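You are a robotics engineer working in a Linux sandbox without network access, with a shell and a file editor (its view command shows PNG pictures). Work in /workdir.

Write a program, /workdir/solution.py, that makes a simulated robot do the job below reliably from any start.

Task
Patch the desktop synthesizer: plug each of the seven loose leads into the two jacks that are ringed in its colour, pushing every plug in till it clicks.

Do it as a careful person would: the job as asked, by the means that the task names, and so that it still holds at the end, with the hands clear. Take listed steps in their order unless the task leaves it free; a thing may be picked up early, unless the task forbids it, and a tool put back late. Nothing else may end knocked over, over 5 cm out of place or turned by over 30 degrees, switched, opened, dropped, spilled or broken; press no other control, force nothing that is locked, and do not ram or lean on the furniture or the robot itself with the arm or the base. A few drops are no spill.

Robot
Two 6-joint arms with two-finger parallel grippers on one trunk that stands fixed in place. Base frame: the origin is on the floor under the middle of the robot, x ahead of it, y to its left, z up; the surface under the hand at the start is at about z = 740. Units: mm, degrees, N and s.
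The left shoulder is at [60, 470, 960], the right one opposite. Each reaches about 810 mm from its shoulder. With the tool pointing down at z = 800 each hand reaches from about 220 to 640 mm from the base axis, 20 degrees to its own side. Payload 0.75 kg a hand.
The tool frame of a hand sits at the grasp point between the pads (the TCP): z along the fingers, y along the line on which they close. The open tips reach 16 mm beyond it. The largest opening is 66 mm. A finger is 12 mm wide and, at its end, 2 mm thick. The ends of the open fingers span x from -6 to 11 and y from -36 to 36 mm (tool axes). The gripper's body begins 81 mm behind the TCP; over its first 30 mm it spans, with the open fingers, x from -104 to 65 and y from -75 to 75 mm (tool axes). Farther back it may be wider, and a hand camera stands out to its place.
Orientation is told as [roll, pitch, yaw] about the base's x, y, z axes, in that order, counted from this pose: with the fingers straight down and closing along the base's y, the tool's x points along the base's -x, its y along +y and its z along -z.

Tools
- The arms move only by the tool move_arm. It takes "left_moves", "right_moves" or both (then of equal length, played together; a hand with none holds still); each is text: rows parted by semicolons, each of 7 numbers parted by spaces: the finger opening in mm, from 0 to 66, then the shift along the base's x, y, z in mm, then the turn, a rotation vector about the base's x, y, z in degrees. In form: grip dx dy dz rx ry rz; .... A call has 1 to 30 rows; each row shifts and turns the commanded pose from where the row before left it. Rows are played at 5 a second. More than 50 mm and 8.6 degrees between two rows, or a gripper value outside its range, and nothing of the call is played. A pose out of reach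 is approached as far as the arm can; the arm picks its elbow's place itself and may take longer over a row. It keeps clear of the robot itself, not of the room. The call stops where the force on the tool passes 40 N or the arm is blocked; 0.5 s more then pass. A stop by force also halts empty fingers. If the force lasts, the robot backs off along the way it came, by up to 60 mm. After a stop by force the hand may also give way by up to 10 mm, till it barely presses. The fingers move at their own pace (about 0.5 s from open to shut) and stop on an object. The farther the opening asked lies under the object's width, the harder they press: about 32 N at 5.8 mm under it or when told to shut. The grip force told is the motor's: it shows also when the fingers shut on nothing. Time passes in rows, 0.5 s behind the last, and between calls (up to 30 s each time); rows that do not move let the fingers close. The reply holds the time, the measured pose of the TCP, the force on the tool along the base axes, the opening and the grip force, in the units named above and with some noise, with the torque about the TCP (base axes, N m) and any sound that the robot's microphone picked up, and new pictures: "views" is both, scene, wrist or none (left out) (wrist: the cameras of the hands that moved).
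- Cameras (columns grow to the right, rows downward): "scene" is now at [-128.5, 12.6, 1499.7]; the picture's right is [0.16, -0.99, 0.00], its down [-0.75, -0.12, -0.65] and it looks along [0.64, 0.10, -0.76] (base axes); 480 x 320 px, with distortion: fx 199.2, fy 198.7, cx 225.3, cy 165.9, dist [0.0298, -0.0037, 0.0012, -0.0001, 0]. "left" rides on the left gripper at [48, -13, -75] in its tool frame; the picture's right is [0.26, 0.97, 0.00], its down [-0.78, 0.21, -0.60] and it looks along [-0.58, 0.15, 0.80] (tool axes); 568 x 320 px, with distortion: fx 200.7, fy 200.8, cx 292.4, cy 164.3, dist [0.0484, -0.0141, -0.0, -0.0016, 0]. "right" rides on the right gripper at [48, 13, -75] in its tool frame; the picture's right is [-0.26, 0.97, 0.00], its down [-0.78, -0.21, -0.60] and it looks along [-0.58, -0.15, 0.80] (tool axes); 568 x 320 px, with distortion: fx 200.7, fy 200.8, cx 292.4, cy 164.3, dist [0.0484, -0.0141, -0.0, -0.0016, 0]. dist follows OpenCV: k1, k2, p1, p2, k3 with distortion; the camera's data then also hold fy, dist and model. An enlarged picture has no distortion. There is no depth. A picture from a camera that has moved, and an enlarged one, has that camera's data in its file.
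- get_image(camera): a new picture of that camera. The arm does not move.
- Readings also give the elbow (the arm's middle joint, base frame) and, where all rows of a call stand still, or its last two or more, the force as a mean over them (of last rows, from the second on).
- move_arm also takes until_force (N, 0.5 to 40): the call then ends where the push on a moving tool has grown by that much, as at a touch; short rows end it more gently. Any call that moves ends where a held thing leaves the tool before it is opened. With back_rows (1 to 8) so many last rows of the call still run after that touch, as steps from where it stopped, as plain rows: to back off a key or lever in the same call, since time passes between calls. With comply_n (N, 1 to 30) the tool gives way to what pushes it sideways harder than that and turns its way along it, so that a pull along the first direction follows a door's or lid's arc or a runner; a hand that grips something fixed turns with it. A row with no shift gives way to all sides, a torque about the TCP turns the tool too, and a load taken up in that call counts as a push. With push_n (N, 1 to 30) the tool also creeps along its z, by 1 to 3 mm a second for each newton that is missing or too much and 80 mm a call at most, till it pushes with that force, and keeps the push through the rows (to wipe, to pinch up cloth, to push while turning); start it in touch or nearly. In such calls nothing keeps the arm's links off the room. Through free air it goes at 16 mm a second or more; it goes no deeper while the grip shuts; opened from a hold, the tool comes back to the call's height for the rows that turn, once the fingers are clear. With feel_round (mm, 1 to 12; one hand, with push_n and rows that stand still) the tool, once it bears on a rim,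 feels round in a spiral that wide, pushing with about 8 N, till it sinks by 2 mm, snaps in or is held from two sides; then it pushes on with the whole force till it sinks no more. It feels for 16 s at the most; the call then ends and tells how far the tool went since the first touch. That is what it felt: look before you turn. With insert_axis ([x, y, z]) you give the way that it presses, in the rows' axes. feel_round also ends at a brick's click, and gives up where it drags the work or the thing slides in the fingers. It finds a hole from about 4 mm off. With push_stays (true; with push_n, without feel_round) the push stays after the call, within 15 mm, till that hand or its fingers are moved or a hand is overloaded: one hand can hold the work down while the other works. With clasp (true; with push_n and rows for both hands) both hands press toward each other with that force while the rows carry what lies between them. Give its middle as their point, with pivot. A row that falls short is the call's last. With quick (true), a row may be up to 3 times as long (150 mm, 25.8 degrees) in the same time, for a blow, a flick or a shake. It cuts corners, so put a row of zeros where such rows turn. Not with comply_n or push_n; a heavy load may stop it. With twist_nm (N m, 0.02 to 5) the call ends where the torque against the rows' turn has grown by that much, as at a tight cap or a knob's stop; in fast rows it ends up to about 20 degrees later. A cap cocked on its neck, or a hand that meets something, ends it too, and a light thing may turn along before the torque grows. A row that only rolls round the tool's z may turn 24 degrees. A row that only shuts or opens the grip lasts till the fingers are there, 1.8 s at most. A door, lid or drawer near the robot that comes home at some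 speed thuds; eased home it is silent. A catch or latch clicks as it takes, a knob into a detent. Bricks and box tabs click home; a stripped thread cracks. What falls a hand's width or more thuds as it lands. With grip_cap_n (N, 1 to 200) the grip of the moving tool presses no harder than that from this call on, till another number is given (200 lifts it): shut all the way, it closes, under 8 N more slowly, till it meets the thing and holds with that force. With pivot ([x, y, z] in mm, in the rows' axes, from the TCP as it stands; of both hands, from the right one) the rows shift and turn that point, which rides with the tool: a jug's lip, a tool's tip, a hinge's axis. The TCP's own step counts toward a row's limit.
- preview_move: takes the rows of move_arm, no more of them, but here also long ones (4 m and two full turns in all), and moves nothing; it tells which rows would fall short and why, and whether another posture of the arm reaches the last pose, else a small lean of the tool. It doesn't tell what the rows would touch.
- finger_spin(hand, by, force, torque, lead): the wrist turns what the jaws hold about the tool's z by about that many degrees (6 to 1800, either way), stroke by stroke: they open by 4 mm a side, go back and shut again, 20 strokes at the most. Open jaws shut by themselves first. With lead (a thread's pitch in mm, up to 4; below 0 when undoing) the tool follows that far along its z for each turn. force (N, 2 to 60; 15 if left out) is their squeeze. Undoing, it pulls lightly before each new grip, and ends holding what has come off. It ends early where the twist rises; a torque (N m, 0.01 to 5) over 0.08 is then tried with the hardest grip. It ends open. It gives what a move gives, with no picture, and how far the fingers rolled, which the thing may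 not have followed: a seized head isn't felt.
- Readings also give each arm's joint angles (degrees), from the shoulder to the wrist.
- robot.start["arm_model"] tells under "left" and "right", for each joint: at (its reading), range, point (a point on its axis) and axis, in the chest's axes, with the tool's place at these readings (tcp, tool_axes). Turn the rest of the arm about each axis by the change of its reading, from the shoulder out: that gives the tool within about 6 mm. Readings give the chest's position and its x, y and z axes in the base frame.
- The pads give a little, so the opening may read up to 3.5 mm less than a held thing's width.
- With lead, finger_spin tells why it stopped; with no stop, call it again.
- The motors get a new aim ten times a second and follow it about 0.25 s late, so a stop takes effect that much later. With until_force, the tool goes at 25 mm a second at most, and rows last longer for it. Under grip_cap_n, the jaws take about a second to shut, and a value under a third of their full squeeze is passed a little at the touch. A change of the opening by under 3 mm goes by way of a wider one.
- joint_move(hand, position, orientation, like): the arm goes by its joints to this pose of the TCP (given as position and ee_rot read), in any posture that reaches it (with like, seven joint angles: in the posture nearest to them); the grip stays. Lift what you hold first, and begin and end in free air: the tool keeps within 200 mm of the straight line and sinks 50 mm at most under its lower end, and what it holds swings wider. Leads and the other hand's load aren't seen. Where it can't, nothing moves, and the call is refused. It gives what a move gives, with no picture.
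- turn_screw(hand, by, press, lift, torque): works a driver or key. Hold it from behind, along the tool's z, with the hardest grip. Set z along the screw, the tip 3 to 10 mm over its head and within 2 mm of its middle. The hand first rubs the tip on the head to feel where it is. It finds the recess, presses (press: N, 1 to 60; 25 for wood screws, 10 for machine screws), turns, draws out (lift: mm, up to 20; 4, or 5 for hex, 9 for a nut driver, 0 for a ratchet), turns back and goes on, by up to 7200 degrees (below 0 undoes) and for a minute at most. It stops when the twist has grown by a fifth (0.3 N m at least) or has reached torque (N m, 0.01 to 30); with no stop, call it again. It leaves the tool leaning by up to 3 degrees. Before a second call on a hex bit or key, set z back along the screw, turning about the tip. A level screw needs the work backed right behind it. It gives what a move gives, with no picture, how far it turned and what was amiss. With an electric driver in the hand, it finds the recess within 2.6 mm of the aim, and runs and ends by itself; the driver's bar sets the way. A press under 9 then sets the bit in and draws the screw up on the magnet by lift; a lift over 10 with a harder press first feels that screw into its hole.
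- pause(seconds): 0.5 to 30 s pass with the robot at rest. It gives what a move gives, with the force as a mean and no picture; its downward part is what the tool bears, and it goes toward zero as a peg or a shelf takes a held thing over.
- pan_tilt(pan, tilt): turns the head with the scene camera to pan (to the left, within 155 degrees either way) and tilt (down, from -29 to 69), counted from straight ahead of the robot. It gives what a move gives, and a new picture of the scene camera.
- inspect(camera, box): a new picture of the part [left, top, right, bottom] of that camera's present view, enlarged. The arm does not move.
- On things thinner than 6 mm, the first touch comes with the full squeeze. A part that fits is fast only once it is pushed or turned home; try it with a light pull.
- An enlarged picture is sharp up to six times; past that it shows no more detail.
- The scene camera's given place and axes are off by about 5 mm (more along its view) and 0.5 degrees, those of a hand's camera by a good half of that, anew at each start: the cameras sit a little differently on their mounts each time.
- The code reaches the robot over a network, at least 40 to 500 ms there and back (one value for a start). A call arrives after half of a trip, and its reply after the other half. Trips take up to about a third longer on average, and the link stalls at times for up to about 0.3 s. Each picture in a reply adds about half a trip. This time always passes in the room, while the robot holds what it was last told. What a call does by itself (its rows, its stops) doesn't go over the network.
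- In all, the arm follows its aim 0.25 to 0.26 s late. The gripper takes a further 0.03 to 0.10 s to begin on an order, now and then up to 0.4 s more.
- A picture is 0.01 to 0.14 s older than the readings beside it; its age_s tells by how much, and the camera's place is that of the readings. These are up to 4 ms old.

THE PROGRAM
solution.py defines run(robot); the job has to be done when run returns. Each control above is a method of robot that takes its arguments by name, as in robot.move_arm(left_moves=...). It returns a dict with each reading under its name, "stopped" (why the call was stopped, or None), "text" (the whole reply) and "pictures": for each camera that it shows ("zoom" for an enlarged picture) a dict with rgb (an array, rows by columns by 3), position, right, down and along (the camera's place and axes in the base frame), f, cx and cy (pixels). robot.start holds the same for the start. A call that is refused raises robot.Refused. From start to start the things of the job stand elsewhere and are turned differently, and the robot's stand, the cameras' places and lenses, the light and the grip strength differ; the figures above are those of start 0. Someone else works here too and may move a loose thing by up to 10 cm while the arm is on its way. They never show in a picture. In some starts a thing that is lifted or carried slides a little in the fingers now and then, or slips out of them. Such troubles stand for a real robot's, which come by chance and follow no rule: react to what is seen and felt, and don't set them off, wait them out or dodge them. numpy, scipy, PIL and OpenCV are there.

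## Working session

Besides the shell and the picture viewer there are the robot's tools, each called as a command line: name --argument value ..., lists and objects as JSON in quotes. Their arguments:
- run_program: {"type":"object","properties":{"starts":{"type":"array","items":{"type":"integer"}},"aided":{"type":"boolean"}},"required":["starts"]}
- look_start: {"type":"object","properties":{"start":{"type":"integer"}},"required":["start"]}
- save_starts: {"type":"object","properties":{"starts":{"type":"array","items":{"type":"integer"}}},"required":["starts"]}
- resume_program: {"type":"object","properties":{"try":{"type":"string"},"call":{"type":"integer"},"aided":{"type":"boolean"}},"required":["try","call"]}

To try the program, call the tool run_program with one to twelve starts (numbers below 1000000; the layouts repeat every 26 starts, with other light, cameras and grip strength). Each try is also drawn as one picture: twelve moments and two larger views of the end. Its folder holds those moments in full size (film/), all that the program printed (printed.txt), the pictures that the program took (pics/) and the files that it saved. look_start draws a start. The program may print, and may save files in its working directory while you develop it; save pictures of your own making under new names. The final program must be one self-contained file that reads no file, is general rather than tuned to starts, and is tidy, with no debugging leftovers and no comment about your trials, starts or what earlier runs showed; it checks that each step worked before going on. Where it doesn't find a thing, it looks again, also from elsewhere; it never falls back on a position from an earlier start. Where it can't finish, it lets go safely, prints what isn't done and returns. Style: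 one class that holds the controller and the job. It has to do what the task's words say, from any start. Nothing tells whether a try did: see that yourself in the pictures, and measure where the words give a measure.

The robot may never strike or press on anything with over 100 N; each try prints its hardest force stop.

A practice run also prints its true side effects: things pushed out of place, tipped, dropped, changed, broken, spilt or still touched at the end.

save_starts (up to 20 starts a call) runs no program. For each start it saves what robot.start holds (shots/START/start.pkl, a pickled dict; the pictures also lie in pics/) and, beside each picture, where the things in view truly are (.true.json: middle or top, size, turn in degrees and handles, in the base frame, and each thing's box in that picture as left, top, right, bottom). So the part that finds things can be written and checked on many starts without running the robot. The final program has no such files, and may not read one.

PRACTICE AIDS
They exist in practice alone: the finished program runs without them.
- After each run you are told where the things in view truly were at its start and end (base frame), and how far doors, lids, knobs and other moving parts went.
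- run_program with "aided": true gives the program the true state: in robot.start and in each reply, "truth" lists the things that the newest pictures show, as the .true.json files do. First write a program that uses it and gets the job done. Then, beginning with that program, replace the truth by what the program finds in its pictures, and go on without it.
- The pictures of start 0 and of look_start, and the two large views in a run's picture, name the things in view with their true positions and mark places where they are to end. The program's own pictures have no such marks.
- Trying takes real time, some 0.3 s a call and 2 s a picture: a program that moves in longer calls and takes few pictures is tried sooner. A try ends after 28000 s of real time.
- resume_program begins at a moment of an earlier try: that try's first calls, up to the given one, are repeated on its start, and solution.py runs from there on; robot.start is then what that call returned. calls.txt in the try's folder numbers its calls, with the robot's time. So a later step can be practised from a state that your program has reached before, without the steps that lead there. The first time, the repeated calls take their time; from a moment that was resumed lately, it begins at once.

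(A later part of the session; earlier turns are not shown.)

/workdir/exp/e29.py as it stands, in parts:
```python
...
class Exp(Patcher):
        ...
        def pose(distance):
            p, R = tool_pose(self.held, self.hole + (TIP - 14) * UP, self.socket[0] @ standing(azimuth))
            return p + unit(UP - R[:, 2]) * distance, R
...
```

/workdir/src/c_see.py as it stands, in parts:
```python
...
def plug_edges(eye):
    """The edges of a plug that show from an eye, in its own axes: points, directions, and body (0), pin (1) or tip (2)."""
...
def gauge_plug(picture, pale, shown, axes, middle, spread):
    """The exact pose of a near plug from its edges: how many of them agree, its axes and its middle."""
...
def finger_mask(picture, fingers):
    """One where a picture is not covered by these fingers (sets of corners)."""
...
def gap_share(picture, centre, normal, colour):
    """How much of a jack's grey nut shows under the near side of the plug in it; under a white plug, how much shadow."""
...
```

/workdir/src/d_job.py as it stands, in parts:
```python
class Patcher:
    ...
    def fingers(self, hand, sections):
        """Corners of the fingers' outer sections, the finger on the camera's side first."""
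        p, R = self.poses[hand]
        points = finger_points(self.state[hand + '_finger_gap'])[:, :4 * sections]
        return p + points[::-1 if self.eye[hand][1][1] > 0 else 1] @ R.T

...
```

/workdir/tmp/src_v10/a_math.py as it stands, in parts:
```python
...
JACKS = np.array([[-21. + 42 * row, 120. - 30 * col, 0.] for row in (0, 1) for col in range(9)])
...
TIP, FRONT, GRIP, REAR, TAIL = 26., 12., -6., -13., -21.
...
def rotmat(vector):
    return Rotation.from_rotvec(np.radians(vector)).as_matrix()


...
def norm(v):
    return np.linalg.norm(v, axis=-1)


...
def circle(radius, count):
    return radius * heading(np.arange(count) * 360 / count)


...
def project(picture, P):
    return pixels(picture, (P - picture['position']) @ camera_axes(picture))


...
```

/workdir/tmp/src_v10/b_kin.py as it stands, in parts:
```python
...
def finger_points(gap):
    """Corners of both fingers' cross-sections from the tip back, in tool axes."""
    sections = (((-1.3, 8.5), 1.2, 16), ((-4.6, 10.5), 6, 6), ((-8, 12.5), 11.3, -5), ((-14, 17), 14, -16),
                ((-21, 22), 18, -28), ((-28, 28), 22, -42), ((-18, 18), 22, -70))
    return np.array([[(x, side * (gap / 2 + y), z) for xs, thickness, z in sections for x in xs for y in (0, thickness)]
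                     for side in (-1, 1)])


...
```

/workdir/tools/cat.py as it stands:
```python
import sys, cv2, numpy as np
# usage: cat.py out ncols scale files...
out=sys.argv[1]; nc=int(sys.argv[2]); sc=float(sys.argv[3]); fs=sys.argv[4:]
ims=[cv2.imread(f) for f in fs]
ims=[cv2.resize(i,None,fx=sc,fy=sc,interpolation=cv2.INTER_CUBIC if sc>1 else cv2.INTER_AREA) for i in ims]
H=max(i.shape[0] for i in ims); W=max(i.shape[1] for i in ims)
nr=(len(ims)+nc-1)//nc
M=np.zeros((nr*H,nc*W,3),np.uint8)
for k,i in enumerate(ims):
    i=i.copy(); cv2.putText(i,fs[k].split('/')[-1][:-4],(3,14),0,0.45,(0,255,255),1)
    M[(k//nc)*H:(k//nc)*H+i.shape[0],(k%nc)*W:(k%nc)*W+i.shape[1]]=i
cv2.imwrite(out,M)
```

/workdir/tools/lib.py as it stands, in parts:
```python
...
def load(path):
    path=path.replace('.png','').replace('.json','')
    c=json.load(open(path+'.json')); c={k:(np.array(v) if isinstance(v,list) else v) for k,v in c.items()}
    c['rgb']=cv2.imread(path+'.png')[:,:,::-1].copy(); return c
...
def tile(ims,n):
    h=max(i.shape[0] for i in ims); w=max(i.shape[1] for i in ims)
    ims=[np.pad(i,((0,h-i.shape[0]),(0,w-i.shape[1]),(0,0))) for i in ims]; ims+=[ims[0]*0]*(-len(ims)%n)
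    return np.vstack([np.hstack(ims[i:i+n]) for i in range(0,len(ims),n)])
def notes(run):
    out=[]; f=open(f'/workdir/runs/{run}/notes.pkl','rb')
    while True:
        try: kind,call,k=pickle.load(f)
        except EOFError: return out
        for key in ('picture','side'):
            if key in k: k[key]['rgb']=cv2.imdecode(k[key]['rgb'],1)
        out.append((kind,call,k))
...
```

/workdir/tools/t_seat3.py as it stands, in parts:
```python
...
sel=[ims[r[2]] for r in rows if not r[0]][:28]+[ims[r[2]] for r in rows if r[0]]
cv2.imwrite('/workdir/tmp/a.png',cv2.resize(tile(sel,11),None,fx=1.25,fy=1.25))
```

```bash
cd /workdir && grep -v "    miss" runs/042_start152/out.txt | cut -c1-170 | sed -n 1,130p
```

```text
   6 panel [392.  40. 783.] 7.5 {0: 'red', 1: 'green', 3: 'blue', 5: 'green', 6: 'purple', 8: 'white', 10: 'yellow', 11: 'red', 12: 'orange', 13: 'yellow', 14: 'blue', 15
  16   seen red [(1.0, array([ 292., -424.,  745.]), -150), (0.94, array([ 308., -460.,  745.]), -151)]
  16   seen orange [(1.0, array([440., 456., 745.]), 10), (1.0, array([447., 416., 745.]), 10)]
  16   seen yellow [(1.0, array([449., 327., 745.]), -20), (1.0, array([465., 364., 745.]), -20)]
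  16   seen green [(0.88, array([ 296., -208.,  745.]), -170), (0.79, array([ 288., -168.,  745.]), -166), (0.39, array([670., 216., 745.]), -100), (0.39, array([552.,  6
  16   seen blue [(1.0, array([248.,  36., 745.]), 90), (1.0, array([287.,  36., 745.]), 90), (0.6, array([ 438., -706.,  745.]), -150)]
  16   seen purple [(0.87, array([391., 275., 745.]), -18), (0.83, array([381., 236., 745.]), -15)]
  16   seen white [(0.82, array([ 392., -182.,  745.]), -170), (0.77, array([ 402., -220.,  745.]), -163), (0.41, array([ 682., -136.,  745.]), 90), (0.35, array([ 548., 
  16 == blue t=4.8 real=19 seated=[]
  19   track [-3.4 -0.2 -0. ] [-0.   0.  -0.5] 650
  19   EMPTY []
  20   seen blue [(1.0, array([247.,  36., 745.]), 90), (1.0, array([287.,  36., 745.]), 90)]
  20  PLAN 3.52 left (287,36)@90 [ 15. 180.   0.   0.] jack 14 via (283,203)@90 [ 15. 180.   0.   0.] HANG | pick 0.1 travel 0.0 lay 0.8 turn 1.2 bare 0.1 move 1.5 pass 2
  24    spot [291.8  33.6 739.9] 83.54 pitch 3.05 agree 0.89 mount [-1.5 -2.   0.2]
  27    spot [293.1  34.6 740.5] 84.96 pitch -1.98 agree 0.93 mount [-2.1 -1.3  1.5]
  27    exact [0.3 0.1 4.1] pitch 3.53 count 77
  27    offset [ 5.9 -1.4 -0.6]
  29    gap 10.4
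  32    MATE [43. 55.  0.] 0.63
  34    LAID [279.9 -71.1 745.4] -90.05
  39    EDGE 220.0 0 363
  42    spot [285.8 205.7 739.2] 94.12 pitch 1.0 agree 0.89 mount [-2.1 -1.3  1.5]
  42    exact [-3.3  0.9  7.5] pitch 8.98 count 76
  45    gap 10.4
  46    held [ 1.5 -0.1  0.8] pitch 6.14 count 70 needed 36 angle 43.87 slip 1.28 
  48    panel left [-0.9  0.  -5.4] [ 2.3 -4.8 -5.6] count 377
  48    tip [-5.8 65.6 46.2] slant 6.14
  48    azimuth -85.0 oblique -25.9 glide [-0.2  0.9  1. ]
  52    panel left [-0.5 -0.2  0. ] [ 2.2 -5.  -5.5] count 261
  52    tip [1.2 7.9 7.6] slant 0.24
  52    held [ 0.1  0.1 -0.3] pitch -2.67 count 52 needed 64 angle 46.53 slip 0.32 
  56    push 7 0 [-0.6  0.8 -6.5] [3.1, -3.5, 7.5]
  57    heard snap move_arm
  57    push 11 0 [ -0.5   1.7 -13.2] [3.8, -3.6, 9.7]
  58    push 17 0 [ -0.2   1.6 -13.4] [0.8, -0.6, 21.7]
  61    SEAT blue 14 share 0.0 count 82  [  0.7   0.8 -13.3]
  63    pull 12 [ 0.3 -0.3  0.7] [-2.5, 5.5, -12.4]
  64    pull 17 [ 0.8 -1.2  2.5] [-1.8, 4.9, -16.8]
  65    pull 22 [ 2.7 -5.1  7.2] [0.2, 2.3, -17.6]
  66    heard pop move_arm
  66    pull 27 [ 16.  -21.2  61.4] [3.1, -2.0, -3.7]
  70    panel left [ 1.7 -0.2 -0.3] [ 2.1 -5.  -5.5] count 258
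  70    tip [-0.3  7.9  8.8] slant 0.25
  70    held [0.1 0.3 2.4] pitch -10.37 count 55 needed 57 angle 54.28 slip 1.7 
  73    sweep [-1.4  0.1  1. ] [-1.   0.6  0.8] [1.0, -0.1, -0.9]
  74    sweep [-1.1 -2.5  0.5] [ 0.3 -0.3  0.8] [-7.3, 7.1, 1.6]
  76    sweep [ 3.1 -2.8 -0.5] [-0.  -2.4  1.6] [-4.1, 3.9, 2.5]
  77    sweep [ 4.8  2.8 -1. ] [-1.6 -3.5  1. ] [6.7, -8.7, -3.3]
  79    sweep [-1.4  6.8 -1. ] [ 1.5 -1.9  1.4] [6.7, -5.9, -4.0]
  80    sweep [-8.3  0.9 -1. ] [7.5 3.8 1.2] [-4.2, 8.9, 4.5]
  82    sweep [-3.7 -8.2 -1. ] [ 0.2 -0.1  1.1] [-8.2, 7.6, 4.6]
  83    sweep [ 6.7 -6.  -1. ] [-3.9 -4.   1.2] [-6.8, 4.6, 5.0]
  85    sweep [ 7.8  4.5 -1. ] [-3.3 -5.7  1.3] [7.4, -8.7, -2.3]
  86    sweep [-1.9  8.8 -1. ] [ 2.4 -1.7  1.4] [8.1, -6.3, -3.2]
  90    panel left [ 0.1  0.2 -0.3] [ 2.2 -5.  -5.5] count 263
  90    tip [1.9 7.7 8.1] slant 0.08
  90    held [0.4 0.3 1.9] pitch -8.85 count 52 needed 46 angle 52.73 slip 1.71 
  94    push 7 0 [ 0.1 -0.8  0.1] [3.8, -1.9, 10.6]
  95    push 11 0 [ 0.1 -0.6  0.1] [2.7, -2.0, 13.6]
  96    panel left [-0.1 -0.1  0. ] [ 2.1 -5.  -5.5] count 215
  96    tip [ 0.8 -1.1 -0.2] slant 0.74
  96    MISS slide -0.27 at [ 0.8 -0.8  0. ] next [-1.3  0.9  0. ]
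 100    panel left [ 0.4  0.7 -0.5] [ 2.1 -5.  -5.5] count 247
 100    tip [1.  7.3 7.8] slant 0.38
 100    held [0.4 0.2 1.9] pitch -10.3 count 52 needed 58 angle 54.21 slip 1.78 
 104    push 7 0 [ 0.4 -0.2  0.1] [2.0, -0.1, 13.1]
 105    push 11 0 [ 0.3 -0.3 -0. ] [3.8, -2.4, 15.8]
 106    panel left [-0.1 -0.2 -0.1] [ 2.1 -5.  -5.5] count 229
 106    tip [ 1.1 -0.4 -0.1] slant 1.02
 106    MISS slide -0.17 at [ 1.1 -0.2  0. ] next [-2.4  0.3  0. ]
 110    panel left [ 0.2  0.6 -0.1] [ 2.2 -5.  -5.5] count 248
 110    tip [1.5 6.7 7.1] slant 0.34
 110    held [0.5 0.1 1.8] pitch -10.3 count 52 needed 58 angle 54.2 slip 1.81 
 114    push 7 0 [-2.1 -1.1  0. ] [2.6, -1.0, 12.0]
 115    push 11 0 [-2.3 -1.3 -0.1] [1.0, 0.3, 14.8]
 116    panel left [-0.3 -0.2 -0.1] [ 2.2 -5.  -5.5] count 224
 116    tip [-1.1 -1.5  0. ] slant 0.35
 116    MISS slide 0.06 at [-0.9 -1.7 -0. ] next [-2.   1.3  0. ]
 120    panel left [ 0.1  0.4 -0.4] [ 2.2 -5.  -5.5] count 253
 120    tip [1.5 7.5 7.5] slant 0.15
 120    held [0.5 0.2 1.8] pitch -11.04 count 58 needed 60 angle 54.96 slip 1.84 
 124    push 7 0 [-1.7 -0.   0.1] [0.5, -1.3, 7.9]
 125    push 11 0 [-1.7 -0.1 -0.1] [2.7, -2.3, 14.8]
 126    panel left [ 0.2 -0.4  0.3] [ 2.1 -5.  -5.5] count 214
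 126    tip [-1.1 -0.4 -0.1] slant 0.5
 126    MISS slide -0.14 at [-1.  -0.4  0. ] next [-1.4  1.8  0. ]
 130    panel left [-0.2  0.9 -0.5] [ 2.2 -5.  -5.5] count 229
 130    tip [2.6 6.8 6.8] slant 0.38
 130    held [0.6 0.1 1.5] pitch -11.0 count 54 needed 59 angle 54.92 slip 1.86 
 134    push 7 0 [-0.6  1.2  0.2] [-0.3, 0.5, 11.2]
 135    push 11 0 [-0.5  1.1  0. ] [2.5, -2.3, 15.2]
 136    panel left [-0.3 -0.2  0.2] [ 2.2 -5.  -5.5] count 223
 136    tip [ 0.3  1.1 -0.1] slant 0.56
 136    MISS slide -0.14 at [0.1 1.2 0. ] next [-3.   1.8  0. ]
 140    panel left [-0.1  0.  -0.4] [ 2.2 -4.9 -5.5] count 253
 140    tip [-0.   8.4  5. ] slant 0.72
 140    held [0.5 0.2 1.9] pitch -11.01 count 57 needed 56 angle 54.93 slip 1.84 
 144    push 7 0 [-2.1  2.6  0.3] [1.9, -0.9, 12.1]
 145    push 11 0 [-2.1  2.6  0.2] [2.3, -1.7, 13.4]
 146    panel left [-0.3 -0.1  0.3] [ 2.2 -5.  -5.5] count 223
 146    tip [-1.2  2.1 -0.1] slant 0.75
 146    MISS slide -0.12 at [-1.5  2.1  0. ] next [ 0.5 -2.7  0. ]
blue lead: the plug has not clicked in
 150    MATE [  0. -55.   0.] 0.65
 152    LAID [281.8 -71.8 747.1] -90.05
 155    EDGE 220.0 0 25
 158 == blue t=190.3 real=403 seated=[]
 161   track [ 0.5 -1.  -0. ] [-0.   0.   0.1] 653
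 161   EMPTY []
 162   seen blue [(1.0, array([240., 212., 745.]), 80), (1.0, array([284., -59., 745.]), -80)]
 162  PLAN 1.51 left (284,-59)@-80 [ 40. 180.   0. -12.] jack 3 | pick 0.5 trail 0.0 seat [1.  1.1]
 166    spot [287.2 -62.3 740.7] -89.69 pitch 18.69 agree 0.92 mount [-2.2 -1.3  1.8]
 169    spot [282.7 -63.4 737.8] -88.08 pitch 6.27 agree 0.94 mount [-2.1 -1.4  1.4]
 169    exact [-2.2  0.8  4.4] pitch 1.63 count 76
 169    offset [-1.  -2.3 -2.7]
 171    gap 10.4
 172    held [-0.5  0.1 -0.5] pitch 1.61 count 62 needed 36 angle 48.4 slip 0.81 
 174    panel left [-2.1 -6.6  0.9] [ 4.1 -2.4 -5.9] count 528
 174    tip [-51.9  43.   40.1] slant 4.18
 174    azimuth -35.0 oblique 25.05 glide [-0.8  0.4  1. ]
 178    panel left [-0.6 -0.3 -0.2] [ 4.3 -2.3 -5.8] count 453
 178    tip [-6.4  5.2  7.4] slant 0.08
 178    held [ 0.2 -0.  -0.5] pitch -3.09 count 48 needed 62 angle 51.49 slip 0.22 
 182    push 7 0 [-0.3 -0.1 -4.9] [2.0, -1.6, 4.5]
 183    push 11 0 [ -2.1   1.2 -12.1] [3.1, -5.2, 8.4]
 184    heard snap move_arm
 184    push 15 0 [ -2.2   0.4 -14.3] [-1.9, 0.2, 20.8]
 185    push 21 0 [ -2.1   0.2 -14.4] [0.6, 1.5, 25.2]
 188    SEAT blue 3 share 0.0 count 142  [ -1.2   0.3 -13.6]
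 190    pull 12 [ 1.  -1.4  1.6] [-2.1, -0.6, -12.4]
```

```bash
cd /workdir && for s in 152 153 154 156; do echo "=== $s"; grep -E "SEAT|pull|held|MISS|JAM|heard|lead:" runs/042_start$s/out.txt | cut -c1-130 | awk -v s=$s '(s!=152 || $1>186 || $1=="blue")'; done
```

```text
=== 152
blue lead: the plug has not clicked in
 188    SEAT blue 3 share 0.0 count 142  [ -1.2   0.3 -13.6]
 190    pull 12 [ 1.  -1.4  1.6] [-2.1, -0.6, -12.4]
 191    pull 17 [ 1.2 -1.7  3.2] [-5.0, 2.3, -16.3]
 192    heard pop move_arm
 192    pull 22 [ 13.5 -15.7  39.7] [-1.0, -0.3, -3.3]
 196    held [ 0.2 -0.1  1.6] pitch -6.83 count 54 needed 36 angle 55.25 slip 1.33 
 216    held [ 0.5 -0.1  0.9] pitch -10.76 count 45 needed 36 angle 59.22 slip 1.39 
 222    MISS slide -1.15 at [ 0.7 -0.8 -0. ] next [-0.9  1.1  0. ]
 226    held [ 0.8 -0.1  0.4] pitch -10.92 count 45 needed 36 angle 59.38 slip 1.5 
 232    MISS slide -0.07 at [ 0.7 -0.6 -0. ] next [-0.8  1.3  0. ]
 236    held [ 0.7 -0.1  0.5] pitch -10.91 count 41 needed 36 angle 59.36 slip 1.48 
 242    MISS slide -0.1 at [ 1.  -0.8 -0. ] next [-1.3  1.4  0. ]
 246    held [ 1.  -0.2  0.1] pitch -10.99 count 44 needed 36 angle 59.45 slip 1.56 
 252    MISS slide 0.02 at [ 0.7 -0.3  0. ] next [-1.3  1.5  0. ]
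 256    held [ 1.1 -0.3 -0.4] pitch -11.0 count 42 needed 36 angle 59.46 slip 1.61 
 262    MISS slide 0.8 at [-0.2 -0.6  0. ] next [-0.7  2.1  0. ]
 266    held [ 0.7 -0.1  0.3] pitch -11.02 count 42 needed 36 angle 59.48 slip 1.44 
 272    MISS slide -0.0 at [-0.7  1.2 -0. ] next [-2.2 -0.4  0. ]
blue lead: the plug has not clicked in
 315    held [0.3 0.  1.5] pitch 12.15 count 68 needed 36 angle 37.76 slip 0.39 
 321    held [-0.4  0.1  0.6] pitch -1.89 count 50 needed 63 angle 39.65 slip 0.16 
 326    heard snap move_arm
 330    SEAT blue 14 share 0.0 count 124  [ -2.1  -1.  -14.6]
 376    held [2.3 0.2 0.1] pitch 5.02 count 69 needed 36 angle 44.99 slip 1.93 
 382    held [ 0.  -0.1  0.4] pitch -1.23 count 49 needed 62 angle 46.22 slip 0.27 
 387    heard snap move_arm
 391    SEAT blue 3 share 0.0 count 141  [ -1.4  -0.5 -14. ]
=== 153
  51    held [-2.  -0.7  0.7] pitch 5.25 count 58 needed 36 angle 44.78 slip 2.13 
  57    held [-0.3 -0.1  0.7] pitch 0.78 count 45 needed 59 angle 43.97 slip 0.21 
  62    heard snap move_arm
  66    SEAT blue 14 share 0.0 count 74  [ -0.3  -3.3 -14.3]
  68    pull 12 [1.5 1.1 2.1] [-4.8, -6.2, -11.7]
  69    heard pop move_arm
  69    pull 17 [ 4.2  5.8 13.2] [-0.2, -0.4, -9.2]
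  73    held [-0.2 -0.  -0.8] pitch -10.92 count 39 needed 36 angle 55.73 slip 0.31 
  93    held [-0.  -0.  -1.1] pitch -10.02 count 39 needed 36 angle 54.82 slip 0.3 
  99    heard snap move_arm
 103    SEAT blue 14 share 0.0 count 77  [  0.2  -2.7 -16. ]
 131    held [-3.7 -0.2 -0.7] pitch 0.84 count 59 needed 36 angle 49.16 slip 3.78 
 137    held [-4.  -2.5 10. ] pitch -8.35 count 34 needed 49 angle 57.54 slip 1.12 
 142    heard snap move_arm
 146    SEAT blue 3 share 0.0 count 41  [ -2.5  -1.4 -14.2]
 148    pull 12 [0.1 1.2 1.4] [-2.8, -1.0, -12.6]
 149    heard pop move_arm
 149    pull 17 [10.2 13.  34.3] [-0.4, 0.5, -3.0]
 153    held [ 0.5  0.  -1.7] pitch -7.85 count 35 needed 36 angle 57.04 slip 0.44 
 173    held [ 0.5 -0.  -1.9] pitch -2.01 count 32 needed 36 angle 51.19 slip 0.15 
 178    heard snap move_arm
 182    SEAT blue 3 share 0.0 count 48  [ -2.9  -0.5 -14. ]
=== 154
  51    held [-0.3 -0.3  2.1] pitch 14.19 count 65 needed 36 angle 35.66 slip 0.96 
  57    held [-0.6  0.3  0.9] pitch -0.14 count 48 needed 61 angle 35.8 slip 0.12 
  62    heard snap move_arm
  66    SEAT blue 14 share 0.0 count 123  [ -1.1   2.  -14.6]
  68    pull 12 [ 1.3 -1.2  2.4] [0.4, 1.5, -12.3]
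  69    pull 17 [ 1.7 -1.2  3.8] [0.2, 2.3, -17.1]
  70    pull 22 [ 3.6 -5.4  9.1] [2.5, 1.0, -17.9]
  71    heard pop move_arm
  71    pull 27 [ 16.3 -17.9  62.7] [0.4, 0.1, -4.8]
  75    held [-2.3  0.6  2.3] pitch -11.54 count 39 needed 36 angle 47.28 slip 0.27 
  95    held [-2.2  0.6  2.2] pitch -10.62 count 39 needed 36 angle 46.35 slip 0.28 
 101    MISS slide -2.15 at [-0.7  0.3 -0.1] next [ 1.6 -0.5  0. ]
 105    held [2.8 0.6 5.3] pitch -5.71 count 28 needed 36 angle 41.46 slip 5.6 
 111    MISS slide -0.69 at [ 1.4 -0.5 -0. ] next [-0.9 -1.5  0. ]
 115    held [ 0.   0.1 -0.4] pitch -11.36 count 41 needed 36 angle 47.1 slip 0.81 
 123    heard snap move_arm
 127    SEAT blue 14 share 0.0 count 97  [ -3.5   3.8 -20.7]
 154    held [ 2.3 -0.1 -0.9] pitch 5.75 count 69 needed 36 angle 44.24 slip 1.63 
 160    held [-0.3  0.5  2.5] pitch -1.87 count 33 needed 44 angle 46.12 slip 0.8 
 165    heard snap move_arm
 169    SEAT blue 3 share 0.0 count 161  [ -2.5  -0.3 -14.1]
 171    pull 12 [0.2 0.  0.4] [-3.6, 0.5, -13.4]
 172    pull 17 [ 2.4 -1.1  3.4] [-3.7, 0.2, -16.4]
 173    heard pop move_arm
 173    pull 22 [ 15.4 -12.2  37.1] [-0.4, 0.3, -5.5]
 177    held [-2.6  0.5  5. ] pitch -1.52 count 41 needed 36 angle 45.86 slip 1.27 
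 197    held [-0.  -0.1  0.4] pitch -7.07 count 42 needed 36 angle 51.34 slip 0.86 
 203    MISS slide -2.79 at [-1.  -0.5  0.1] next [1.  0.7 0. ]
 207    held [ 1.9 -0.4 -4.2] pitch 2.82 count 41 needed 36 angle 41.42 slip 0.34 
 213    MISS slide 1.81 at [ 3.4  0.5 -0. ] next [-1.   1.1  0. ]
 217    held [ 0.4 -0.1 -1.8] pitch 6.02 count 42 needed 38 angle 38.23 slip 0.8 
 223    heard snap move_arm
 227    SEAT blue 3 share 0.0 count 122  [ -5.2  -0.6 -14.9]
=== 156
  51    held [-0.8  0.1  0.6] pitch 9.8 count 64 needed 36 angle 40.15 slip 1.29 
  57    held [-0.5 -0.1  1. ] pitch 0.5 count 50 needed 63 angle 39.65 slip 0.08 
  63    heard snap move_arm
  67    SEAT blue 14 share 0.0 count 87  [  0.2  -0.7 -15.6]
  69    pull 12 [0.6 0.5 2. ] [-7.9, -7.0, -10.0]
  70    pull 17 [2.1 1.6 4.4] [-0.2, -1.6, -14.8]
  71    pull 22 [3.4 3.2 6.9] [-0.9, -2.6, -20.2]
  72    heard pop move_arm
  72    pull 27 [17.2 18.4 62.9] [-0.1, -0.9, -5.0]
  76    held [-1.6 -0.   2.1] pitch -11.25 count 46 needed 36 angle 51.48 slip 0.48 
  96    held [-3.6 -0.3  4.7] pitch -9.83 count 47 needed 38 angle 50.06 slip 1.14 
 102    MISS slide -3.0 at [-0.3 -0.3 -0.6] next [0.9 1.5 0. ]
 106    held [-2.1 -0.1  2.8] pitch -9.79 count 47 needed 36 angle 50.03 slip 0.94 
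 114    heard snap move_arm
 118    SEAT blue 14 share 0.0 count 77  [ -2.3  -2.1 -19.7]
 146    held [-1.4  0.1  2.4] pitch 9.92 count 64 needed 36 angle 40.03 slip 1.45 
 152    held [-0.3 -0.1  0.7] pitch -2.02 count 51 needed 61 angle 42.04 slip 0.21 
 157    heard snap move_arm
 161    SEAT blue 3 share 0.0 count 88  [ -0.4  -1.7 -14.3]
 163    pull 12 [1.1 0.1 1.1] [3.4, 2.0, -11.4]
 164    pull 17 [1.9 1.3 3.3] [-1.3, -2.1, -14.8]
 165    heard pop move_arm
 165    pull 22 [12.9 15.7 47.6] [0.8, 0.0, -4.5]
 169    held [-0.8 -0.1  1. ] pitch -7.85 count 46 needed 36 angle 47.9 slip 0.34 
 189    held [-1.  -0.1  1.4] pitch -7.62 count 49 needed 36 angle 47.66 slip 0.28 
 194    heard snap move_arm
 198    SEAT blue 3 share 0.0 count 94  [  1.8   0.1 -13.7]
```

```bash
cd /workdir && grep -h "sweep" runs/042_start15[346]/out.txt | cut -c1-100 | head -40; python3 tools/cat.py tmp/a.png 5 0.6 runs/042_start153/c*.jpg runs/042_start156/c*.jpg
```

```text
  76    sweep [ 1.2 -0.7  1. ] [ 1.7 -2.9 -0.6] [-4.9, -3.7, 0.7]
  77    sweep [2.1 1.8 0.5] [ 1.  -2.4  0.2] [-3.3, -3.0, 3.3]
  79    sweep [-1.5  3.9 -0.5] [ 1.6 -2.4 -0.7] [6.4, 3.5, -3.3]
  80    sweep [-5.5 -0.3 -1. ] [ 2.6 -1.6  0.3] [6.4, 6.8, -3.5]
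  82    sweep [-1.8 -6.7 -1. ] [0.3 0.7 0.3] [-5.6, -1.7, 2.1]
  83    sweep [ 7.  -4.5 -1. ] [ 1.4 -2.9  0.6] [-7.8, -4.9, 1.9]
  85    sweep [ 7.   5.7 -1. ] [ 2.2 -2.6  0.4] [-7.4, -5.2, 2.7]
  86    sweep [-3.3  8.4 -1. ] [ 4.3 -3.5 -0.4] [6.7, 5.0, -4.4]
  88    sweep [-9.  -0.5 -1. ] [ 1.8 -2.   0.1] [5.7, 5.6, -3.5]
  89    sweep [-2.3 -8.7 -1. ] [ 1.2 -1.3  0.3] [-6.5, -3.0, 3.7]
 156    sweep [ 0.3 -1.4  1. ] [-1.5  0.6 -0.5] [1.8, 6.1, -3.5]
 157    sweep [ 2.8 -0.3  0.5] [-0.   0.3  0.4] [-3.8, -5.7, 3.0]
 159    sweep [ 1.7  3.8 -0.5] [0.3 0.1 1.1] [-1.7, -5.5, 3.5]
 160    sweep [-4.1  3.7 -1. ] [ 3.6 -0.1  1.3] [5.0, 6.7, -2.4]
 162    sweep [-6.  -3.5 -1. ] [0.5 2.3 1.6] [3.8, 9.1, -2.9]
 163    sweep [ 1.8 -8.1 -1. ] [-6.3  6.5  1.7] [-6.6, -6.3, 5.9]
 165    sweep [ 9.  -0.9 -1. ] [-0.9  1.   1.8] [-3.8, -6.9, 5.3]
 166    sweep [ 3.6  8.2 -1. ] [-0.7  1.8  1.5] [-1.0, -4.5, 3.3]
 168    sweep [-6.7  6.  -1. ] [ 1.4 -0.7  1.1] [5.4, 7.9, -3.1]
 169    sweep [-7.8 -4.5 -1. ] [-2.1  1.9  1.5] [3.7, 8.8, -3.9]
  78    sweep [-1.4 -0.1  1. ] [-0.7 -0.3 -0.4] [4.1, -1.7, -2.4]
  79    sweep [-0.8 -2.7  0.5] [-1.7 -1.2 -1.2] [-7.7, 7.0, 2.2]
  81    sweep [ 3.5 -2.3 -0.5] [ 0.2 -0.2 -0.5] [-6.8, 3.7, 2.6]
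  82    sweep [ 4.4  3.4 -1. ] [ 1.2 -2.3 -0.1] [7.7, -7.3, -2.5]
  84    sweep [-2.4  6.5 -1. ] [ 2.6 -0.7 -0.3] [9.8, -5.2, -2.9]
  85    sweep [-8.3 -0.3 -1. ] [-0.7 -2.5 -0.3] [-7.2, 6.1, 2.3]
  87    sweep [-2.4 -8.7 -1. ] [-0.4 -1.1 -0.3] [-8.8, 5.8, 2.8]
  88    sweep [ 7.5 -5.  -1. ] [-1.1 -2.   0.1] [-9.0, 5.4, 3.4]
  90    sweep [ 7.1  5.6 -1. ] [-0.9 -4.1 -0.4] [8.5, -7.5, -2.1]
  91    sweep [-3.1  8.4 -1. ] [ 3.3  0.1 -0.3] [9.4, -5.9, -1.9]
 180    sweep [-0.7 -1.2  1. ] [0.3 0.1 0.6] [-2.8, 4.1, 3.6]
 181    sweep [ 1.8 -2.1  0.5] [ 1.1 -0.3 -0.7] [-4.3, 5.2, 3.2]
 183    sweep [ 3.8  1.6 -0.5] [ 0.8 -1.5  0.2] [5.2, -7.5, -3.8]
 184    sweep [-0.4  5.5 -1. ] [ 1.7 -1.7  0.7] [5.7, -5.9, -3.8]
 186    sweep [-6.7  1.6 -1. ] [1.3 0.6 0.6] [-3.0, 4.2, 2.1]
 187    sweep [-4.4 -7.1 -1. ] [ 0.2 -0.1  0.8] [-4.9, 7.2, 5.1]
 189    sweep [ 5.8 -6.9 -1. ] [-0.8 -2.6  0.9] [-5.2, 4.7, 3.3]
 190    sweep [ 8.3  3.4 -1. ] [-1.3 -2.   0.8] [4.8, -7.3, -2.5]
 192    sweep [-0.7  9.  -1. ] [ 0.8 -0.5  0.9] [6.5, -5.5, -3.8]
 193    sweep [-8.7  2.1 -1. ] [2.5 2.8 0.7] [-5.4, 9.5, 5.0]
```

```bash
cd /workdir && cat tools/lib.py | head -30; cat tools/t_seat.py; cat > tools/t_pin.py <<'EOF'
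exec(open('/workdir/tools/lib.py').read())
S=[s for f in sorted(glob.glob('/workdir/tmp/seats_*.pkl')) for s in pickle.load(open(f,'rb'))]
print(S[0].keys())
r=sorted([(-gap_share(k['picture'],k['fit'][1]+JACKS[k['jack']]@k['fit'][0].T,k['fit'][0][:,2],k['palette'][k['name']]),i) for i,k in enumerate(S)])
for a,i in r[:15]: print(round(-a,2),S[i]['run'],S[i]['jack'],S[i]['name'],S[i]['picture']['call'])
EOF
python3 tools/t_pin.py
```

```text
import sys,pickle,glob,time,json
for f in ('a_math','b_kin','c_see'): exec(open(f'/workdir/src/{f}.py').read())
np.set_printoptions(precision=2,suppress=True,linewidth=200)
def load(path):
    path=path.replace('.png','').replace('.json','')
    c=json.load(open(path+'.json')); c={k:(np.array(v) if isinstance(v,list) else v) for k,v in c.items()}
    c['rgb']=cv2.imread(path+'.png')[:,:,::-1].copy(); return c
def pose_of(r,h): return np.array(r[h+'_position'],float), Rotation.from_euler('xyz',r[h+'_ee_rot'],degrees=True).as_matrix()@TOOL_DOWN
def tile(ims,n):
    h=max(i.shape[0] for i in ims); w=max(i.shape[1] for i in ims)
    ims=[np.pad(i,((0,h-i.shape[0]),(0,w-i.shape[1]),(0,0))) for i in ims]; ims+=[ims[0]*0]*(-len(ims)%n)
    return np.vstack([np.hstack(ims[i:i+n]) for i in range(0,len(ims),n)])
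def notes(run):
    out=[]; f=open(f'/workdir/runs/{run}/notes.pkl','rb')
    while True:
        try: kind,call,k=pickle.load(f)
        except EOFError: return out
        for key in ('picture','side'):
            if key in k: k[key]['rgb']=cv2.imdecode(k[key]['rgb'],1)
        out.append((kind,call,k))
def zooms(run):
    calls=[int(l.split()[0]) for l in open(f'/workdir/runs/{run}/calls.txt') if l.strip().endswith('inspect')]
    return dict(zip(calls,sorted(glob.glob(f'/workdir/runs/{run}/pics/*_zoom.png'),key=lambda f:int(f.split('/')[-1].split('_')[0]))))
exec(open('/workdir/tools/lib.py').read())
out=[]
for run in sys.argv[1:]:
    for kind,call,k in notes(run):
        if kind!='seat': continue
        pic=k['picture']; pivot=k['panel'][1]+JACKS[k['jack']]@k['panel'][0].T
        pose,c=locate_panel(pic,k['palette'],k['rings'],k['panel'],pivot,np.repeat((3.,1.),3))
        out.append(dict(k,run=run,call=call,fit=pose,count=c))
pickle.dump(out,open(f'/workdir/tmp/seats_{sys.argv[1]}.pkl','wb'))
dict_keys(['picture', 'hand', 'jack', 'name', 'panel', 'palette', 'rings', 'pose', 'held', 'facets', 'run', 'call', 'fit', 'count'])
1.0 041_start152 1 green 621
1.0 041_start161 13 yellow 360
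0.99 041_start156 11 red 662
0.98 041_start161 12 orange 153
0.93 041_start161 11 red 569
0.92 041_start152 11 red 550
0.9 041_start152 0 red 517
0.81 041_start158 11 red 640
0.69 041_start154 17 white 469
0.62 041_start154 13 yellow 405
0.38 041_start159 11 red 522
0.31 041_start163 8 white 442
0.26 041_start157 12 orange 159
0.14 041_start153 13 yellow 389
0.11 041_start155 13 yellow 413
```

```bash
cd /workdir && cat > tools/t_pin2.py <<'EOF'
exec(open('/workdir/tools/lib.py').read())
L=[('041_start152',621),('041_start161',360),('041_start156',662),('041_start161',153),('041_start161',569),('041_start152',550),('041_start152',517),('041_start158',640),('041_start154',469),('041_start154',405),('041_start159',522),('041_start163',442),('041_start157',159)]
ims=[]
def crop(k,pose):
    pic=k['picture']; c=pose[1]+JACKS[k['jack']]@pose[0].T
    uv=project(pic,c[None])[0]; s=24*pic['f']/norm(c-pic['position'])
    M=np.array([[130/s,0,130-uv[0]*130/s],[0,130/s,130-uv[1]*130/s]])
    return cv2.warpAffine(pic['rgb'],M,(260,260),flags=cv2.INTER_CUBIC)[::-1,::-1,::-1].copy()
for run,call in L:
    N=notes(run); i=[j for j,(kind,c,k) in enumerate(N) if kind=='seat' and c==call][0]
    seat=N[i][2]; pre=[k for kind,c,k in N[:i] if kind=='panel'][-1]
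    a,b=crop(pre,pre['panel']),crop(seat,seat['panel'])
    cv2.putText(a,f"{run[-3:]} {seat['name']}{seat['jack']}",(3,15),0,0.55,(255,255,255),2); ims+=[a,b]
cv2.imwrite('/workdir/tmp/a.png',tile(ims,6))
EOF
python3 tools/t_pin2.py
```

```text
(no output)
```

View /workdir/tmp/a.png

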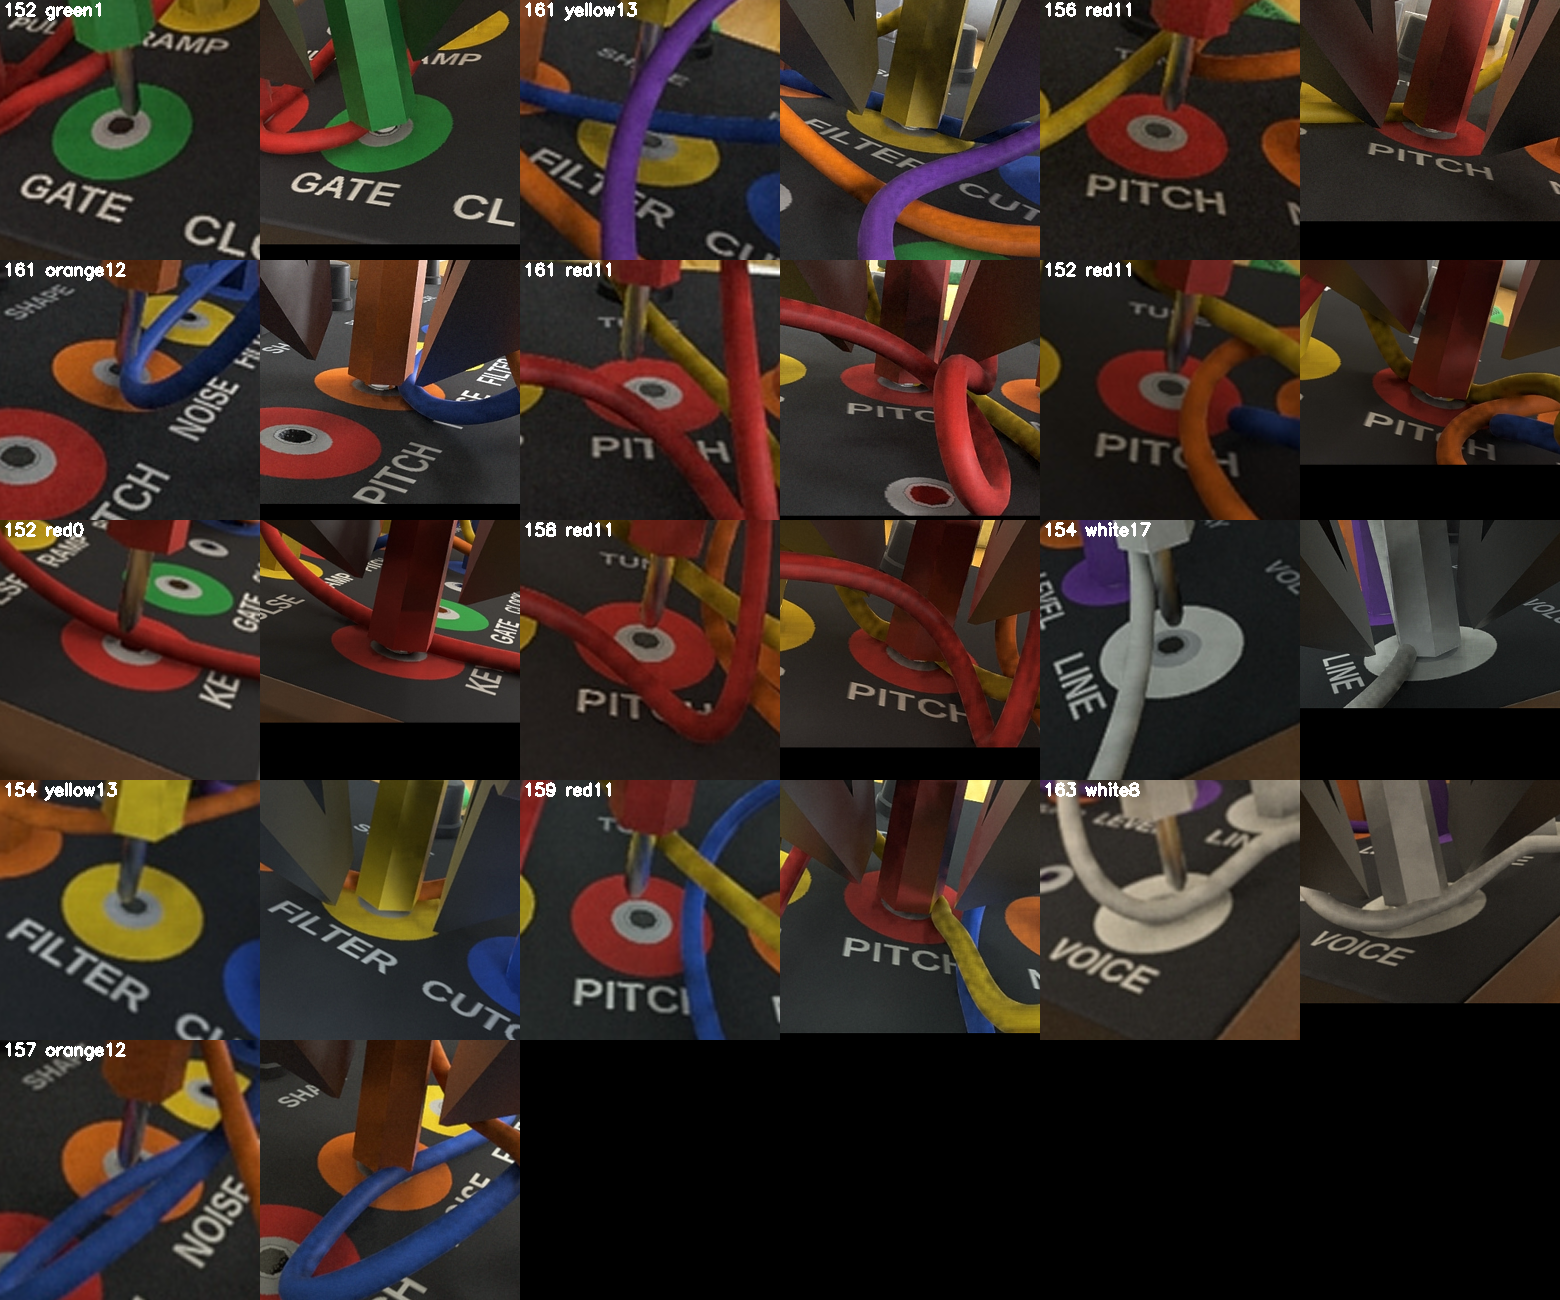

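```bash
cd /workdir && cat > tools/t_reg.py <<'EOF'
exec(open('/workdir/tools/lib.py').read())
L=[('042_start152',70),('042_start152',196),('042_start153',73),('042_start153',153),('042_start154',75),('042_start154',177),('042_start156',76),('042_start156',169)]
ims=[]
for run,call in L:
    k=[k for kind,c,k in notes(run) if kind=='held' and c==call][0]
    pic=k['picture']; p,R=k['pose']; hand=k['hand']
    F=R@k['facets']; A=R@k['held'][0]; m=p+R@k['held'][1]
    pts=finger_points(k['gap'])[:,:12]; fingers=p+pts[::-1 if hand=='right' else 1]@R.T
    shown=finger_mask(pic,fingers[:1]); pale=0*shown
    out=[]
    for t in range(5,-26,-5):
        T=rotmat(A[:,1]*t); piv=m+GRIP*A[:,0]
        c,f,mm=gauge_plug(pic,pale,shown,T@F,piv+T@(m-piv),(1.,0.4,0.7,3,1,6))
        out.append((c,t,f,mm))
    print(run,call,' | '.join(f"{t}: {c:.0f} p{-np.degrees(f[:,0]@A[:,2]):.1f}" for c,t,f,mm in out))
    c,t,f,mm=max(out,key=lambda o:o[0]); print('     grip shift',(mm+GRIP*f[:,0]-piv)@A,'tip shift',(mm+TIP*f[:,0]-m-TIP*A[:,0])@A)
    im=pic['rgb'][:,:,::-1].copy()
    for u,v in project(pic,mm+plug_edges((pic['position']-mm)@f)[0]@f.T): cv2.circle(im,(int(u*4),int(v*4)),4,(255,255,0),-1,cv2.LINE_AA,2)
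    u,v=project(pic,(mm+8*f[:,0])[None])[0]; s=30*pic['f']/norm(mm-pic['position'])
    ims.append(cv2.warpAffine(im,np.array([[190/s,0,190-u*190/s],[0,190/s,190-v*190/s]]),(380,380),flags=cv2.INTER_CUBIC)[::-1,::-1])
cv2.imwrite('/workdir/tmp/a.png',tile(ims,4))
EOF
python3 tools/t_reg.py
```

```text
042_start152 70 5: 41 p-2.5 | 0: 49 p-7.5 | -5: 54 p-10.9 | -10: 54 p-10.9 | -15: 53 p-11.5 | -20: 53 p-12.5 | -25: 45 p-17.3
     grip shift [0.37 0.03 1.  ] tip shift [-0.23  0.98  7.08]
042_start152 196 5: 36 p-2.4 | 0: 19 p-7.4 | -5: 45 p-9.7 | -10: 46 p-10.6 | -15: 46 p-11.7 | -20: 47 p-12.4 | -25: 40 p-17.2
     grip shift [ 1.07 -0.32 -0.91] tip shift [ 0.31 -0.69  6.01]
042_start153 73 5: 21 p-2.5 | 0: 23 p-7.5 | -5: 23 p-12.4 | -10: 25 p-14.1 | -15: 31 p-14.1 | -20: 30 p-12.8 | -25: 22 p-17.2
     grip shift [-1.01 -0.   -0.32] tip shift [-2.01 -0.73  7.58]
042_start153 153 5: 22 p-2.2 | 0: 25 p-7.3 | -5: 25 p-11.9 | -10: 17 p-15.6 | -15: 17 p-16.3 | -20: 23 p-26.7 | -25: 21 p-27.6
     grip shift [-0.22 -0.1  -0.56] tip shift [-0.91  0.3   6.06]
042_start154 75 5: 18 p-2.5 | 0: 17 p-7.5 | -5: 21 p-12.4 | -10: 27 p-17.2 | -15: 23 p-17.5 | -20: 21 p-18.8 | -25: 18 p-25.0
     grip shift [ 0.86 -0.36 -3.18] tip shift [-0.62  0.08  6.44]
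042_start154 177 5: 18 p-2.5 | 0: 21 p-7.4 | -5: 19 p-10.4 | -10: 22 p-14.3 | -15: 22 p-16.5 | -20: 24 p-15.5 | -25: 28 p-17.2
     grip shift [-0.88 -0.08  0.76] tip shift [-2.37 -0.06 10.38]
042_start156 76 5: 36 p-2.5 | 0: 30 p-7.4 | -5: 30 p-9.3 | -10: 30 p-10.8 | -15: 28 p-15.0 | -20: 28 p-15.6 | -25: 24 p-18.3
     grip shift [-1.59 -0.43  1.89] tip shift [-1.62 -0.13  3.27]
042_start156 169 5: 23 p-2.5 | 0: 21 p-7.4 | -5: 23 p-12.1 | -10: 25 p-14.8 | -15: 24 p-15.7 | -20: 23 p-16.7 | -25: 17 p-17.1
     grip shift [ 0.99  0.52 -2.9 ] tip shift [-0.16 -1.25  5.39]
```

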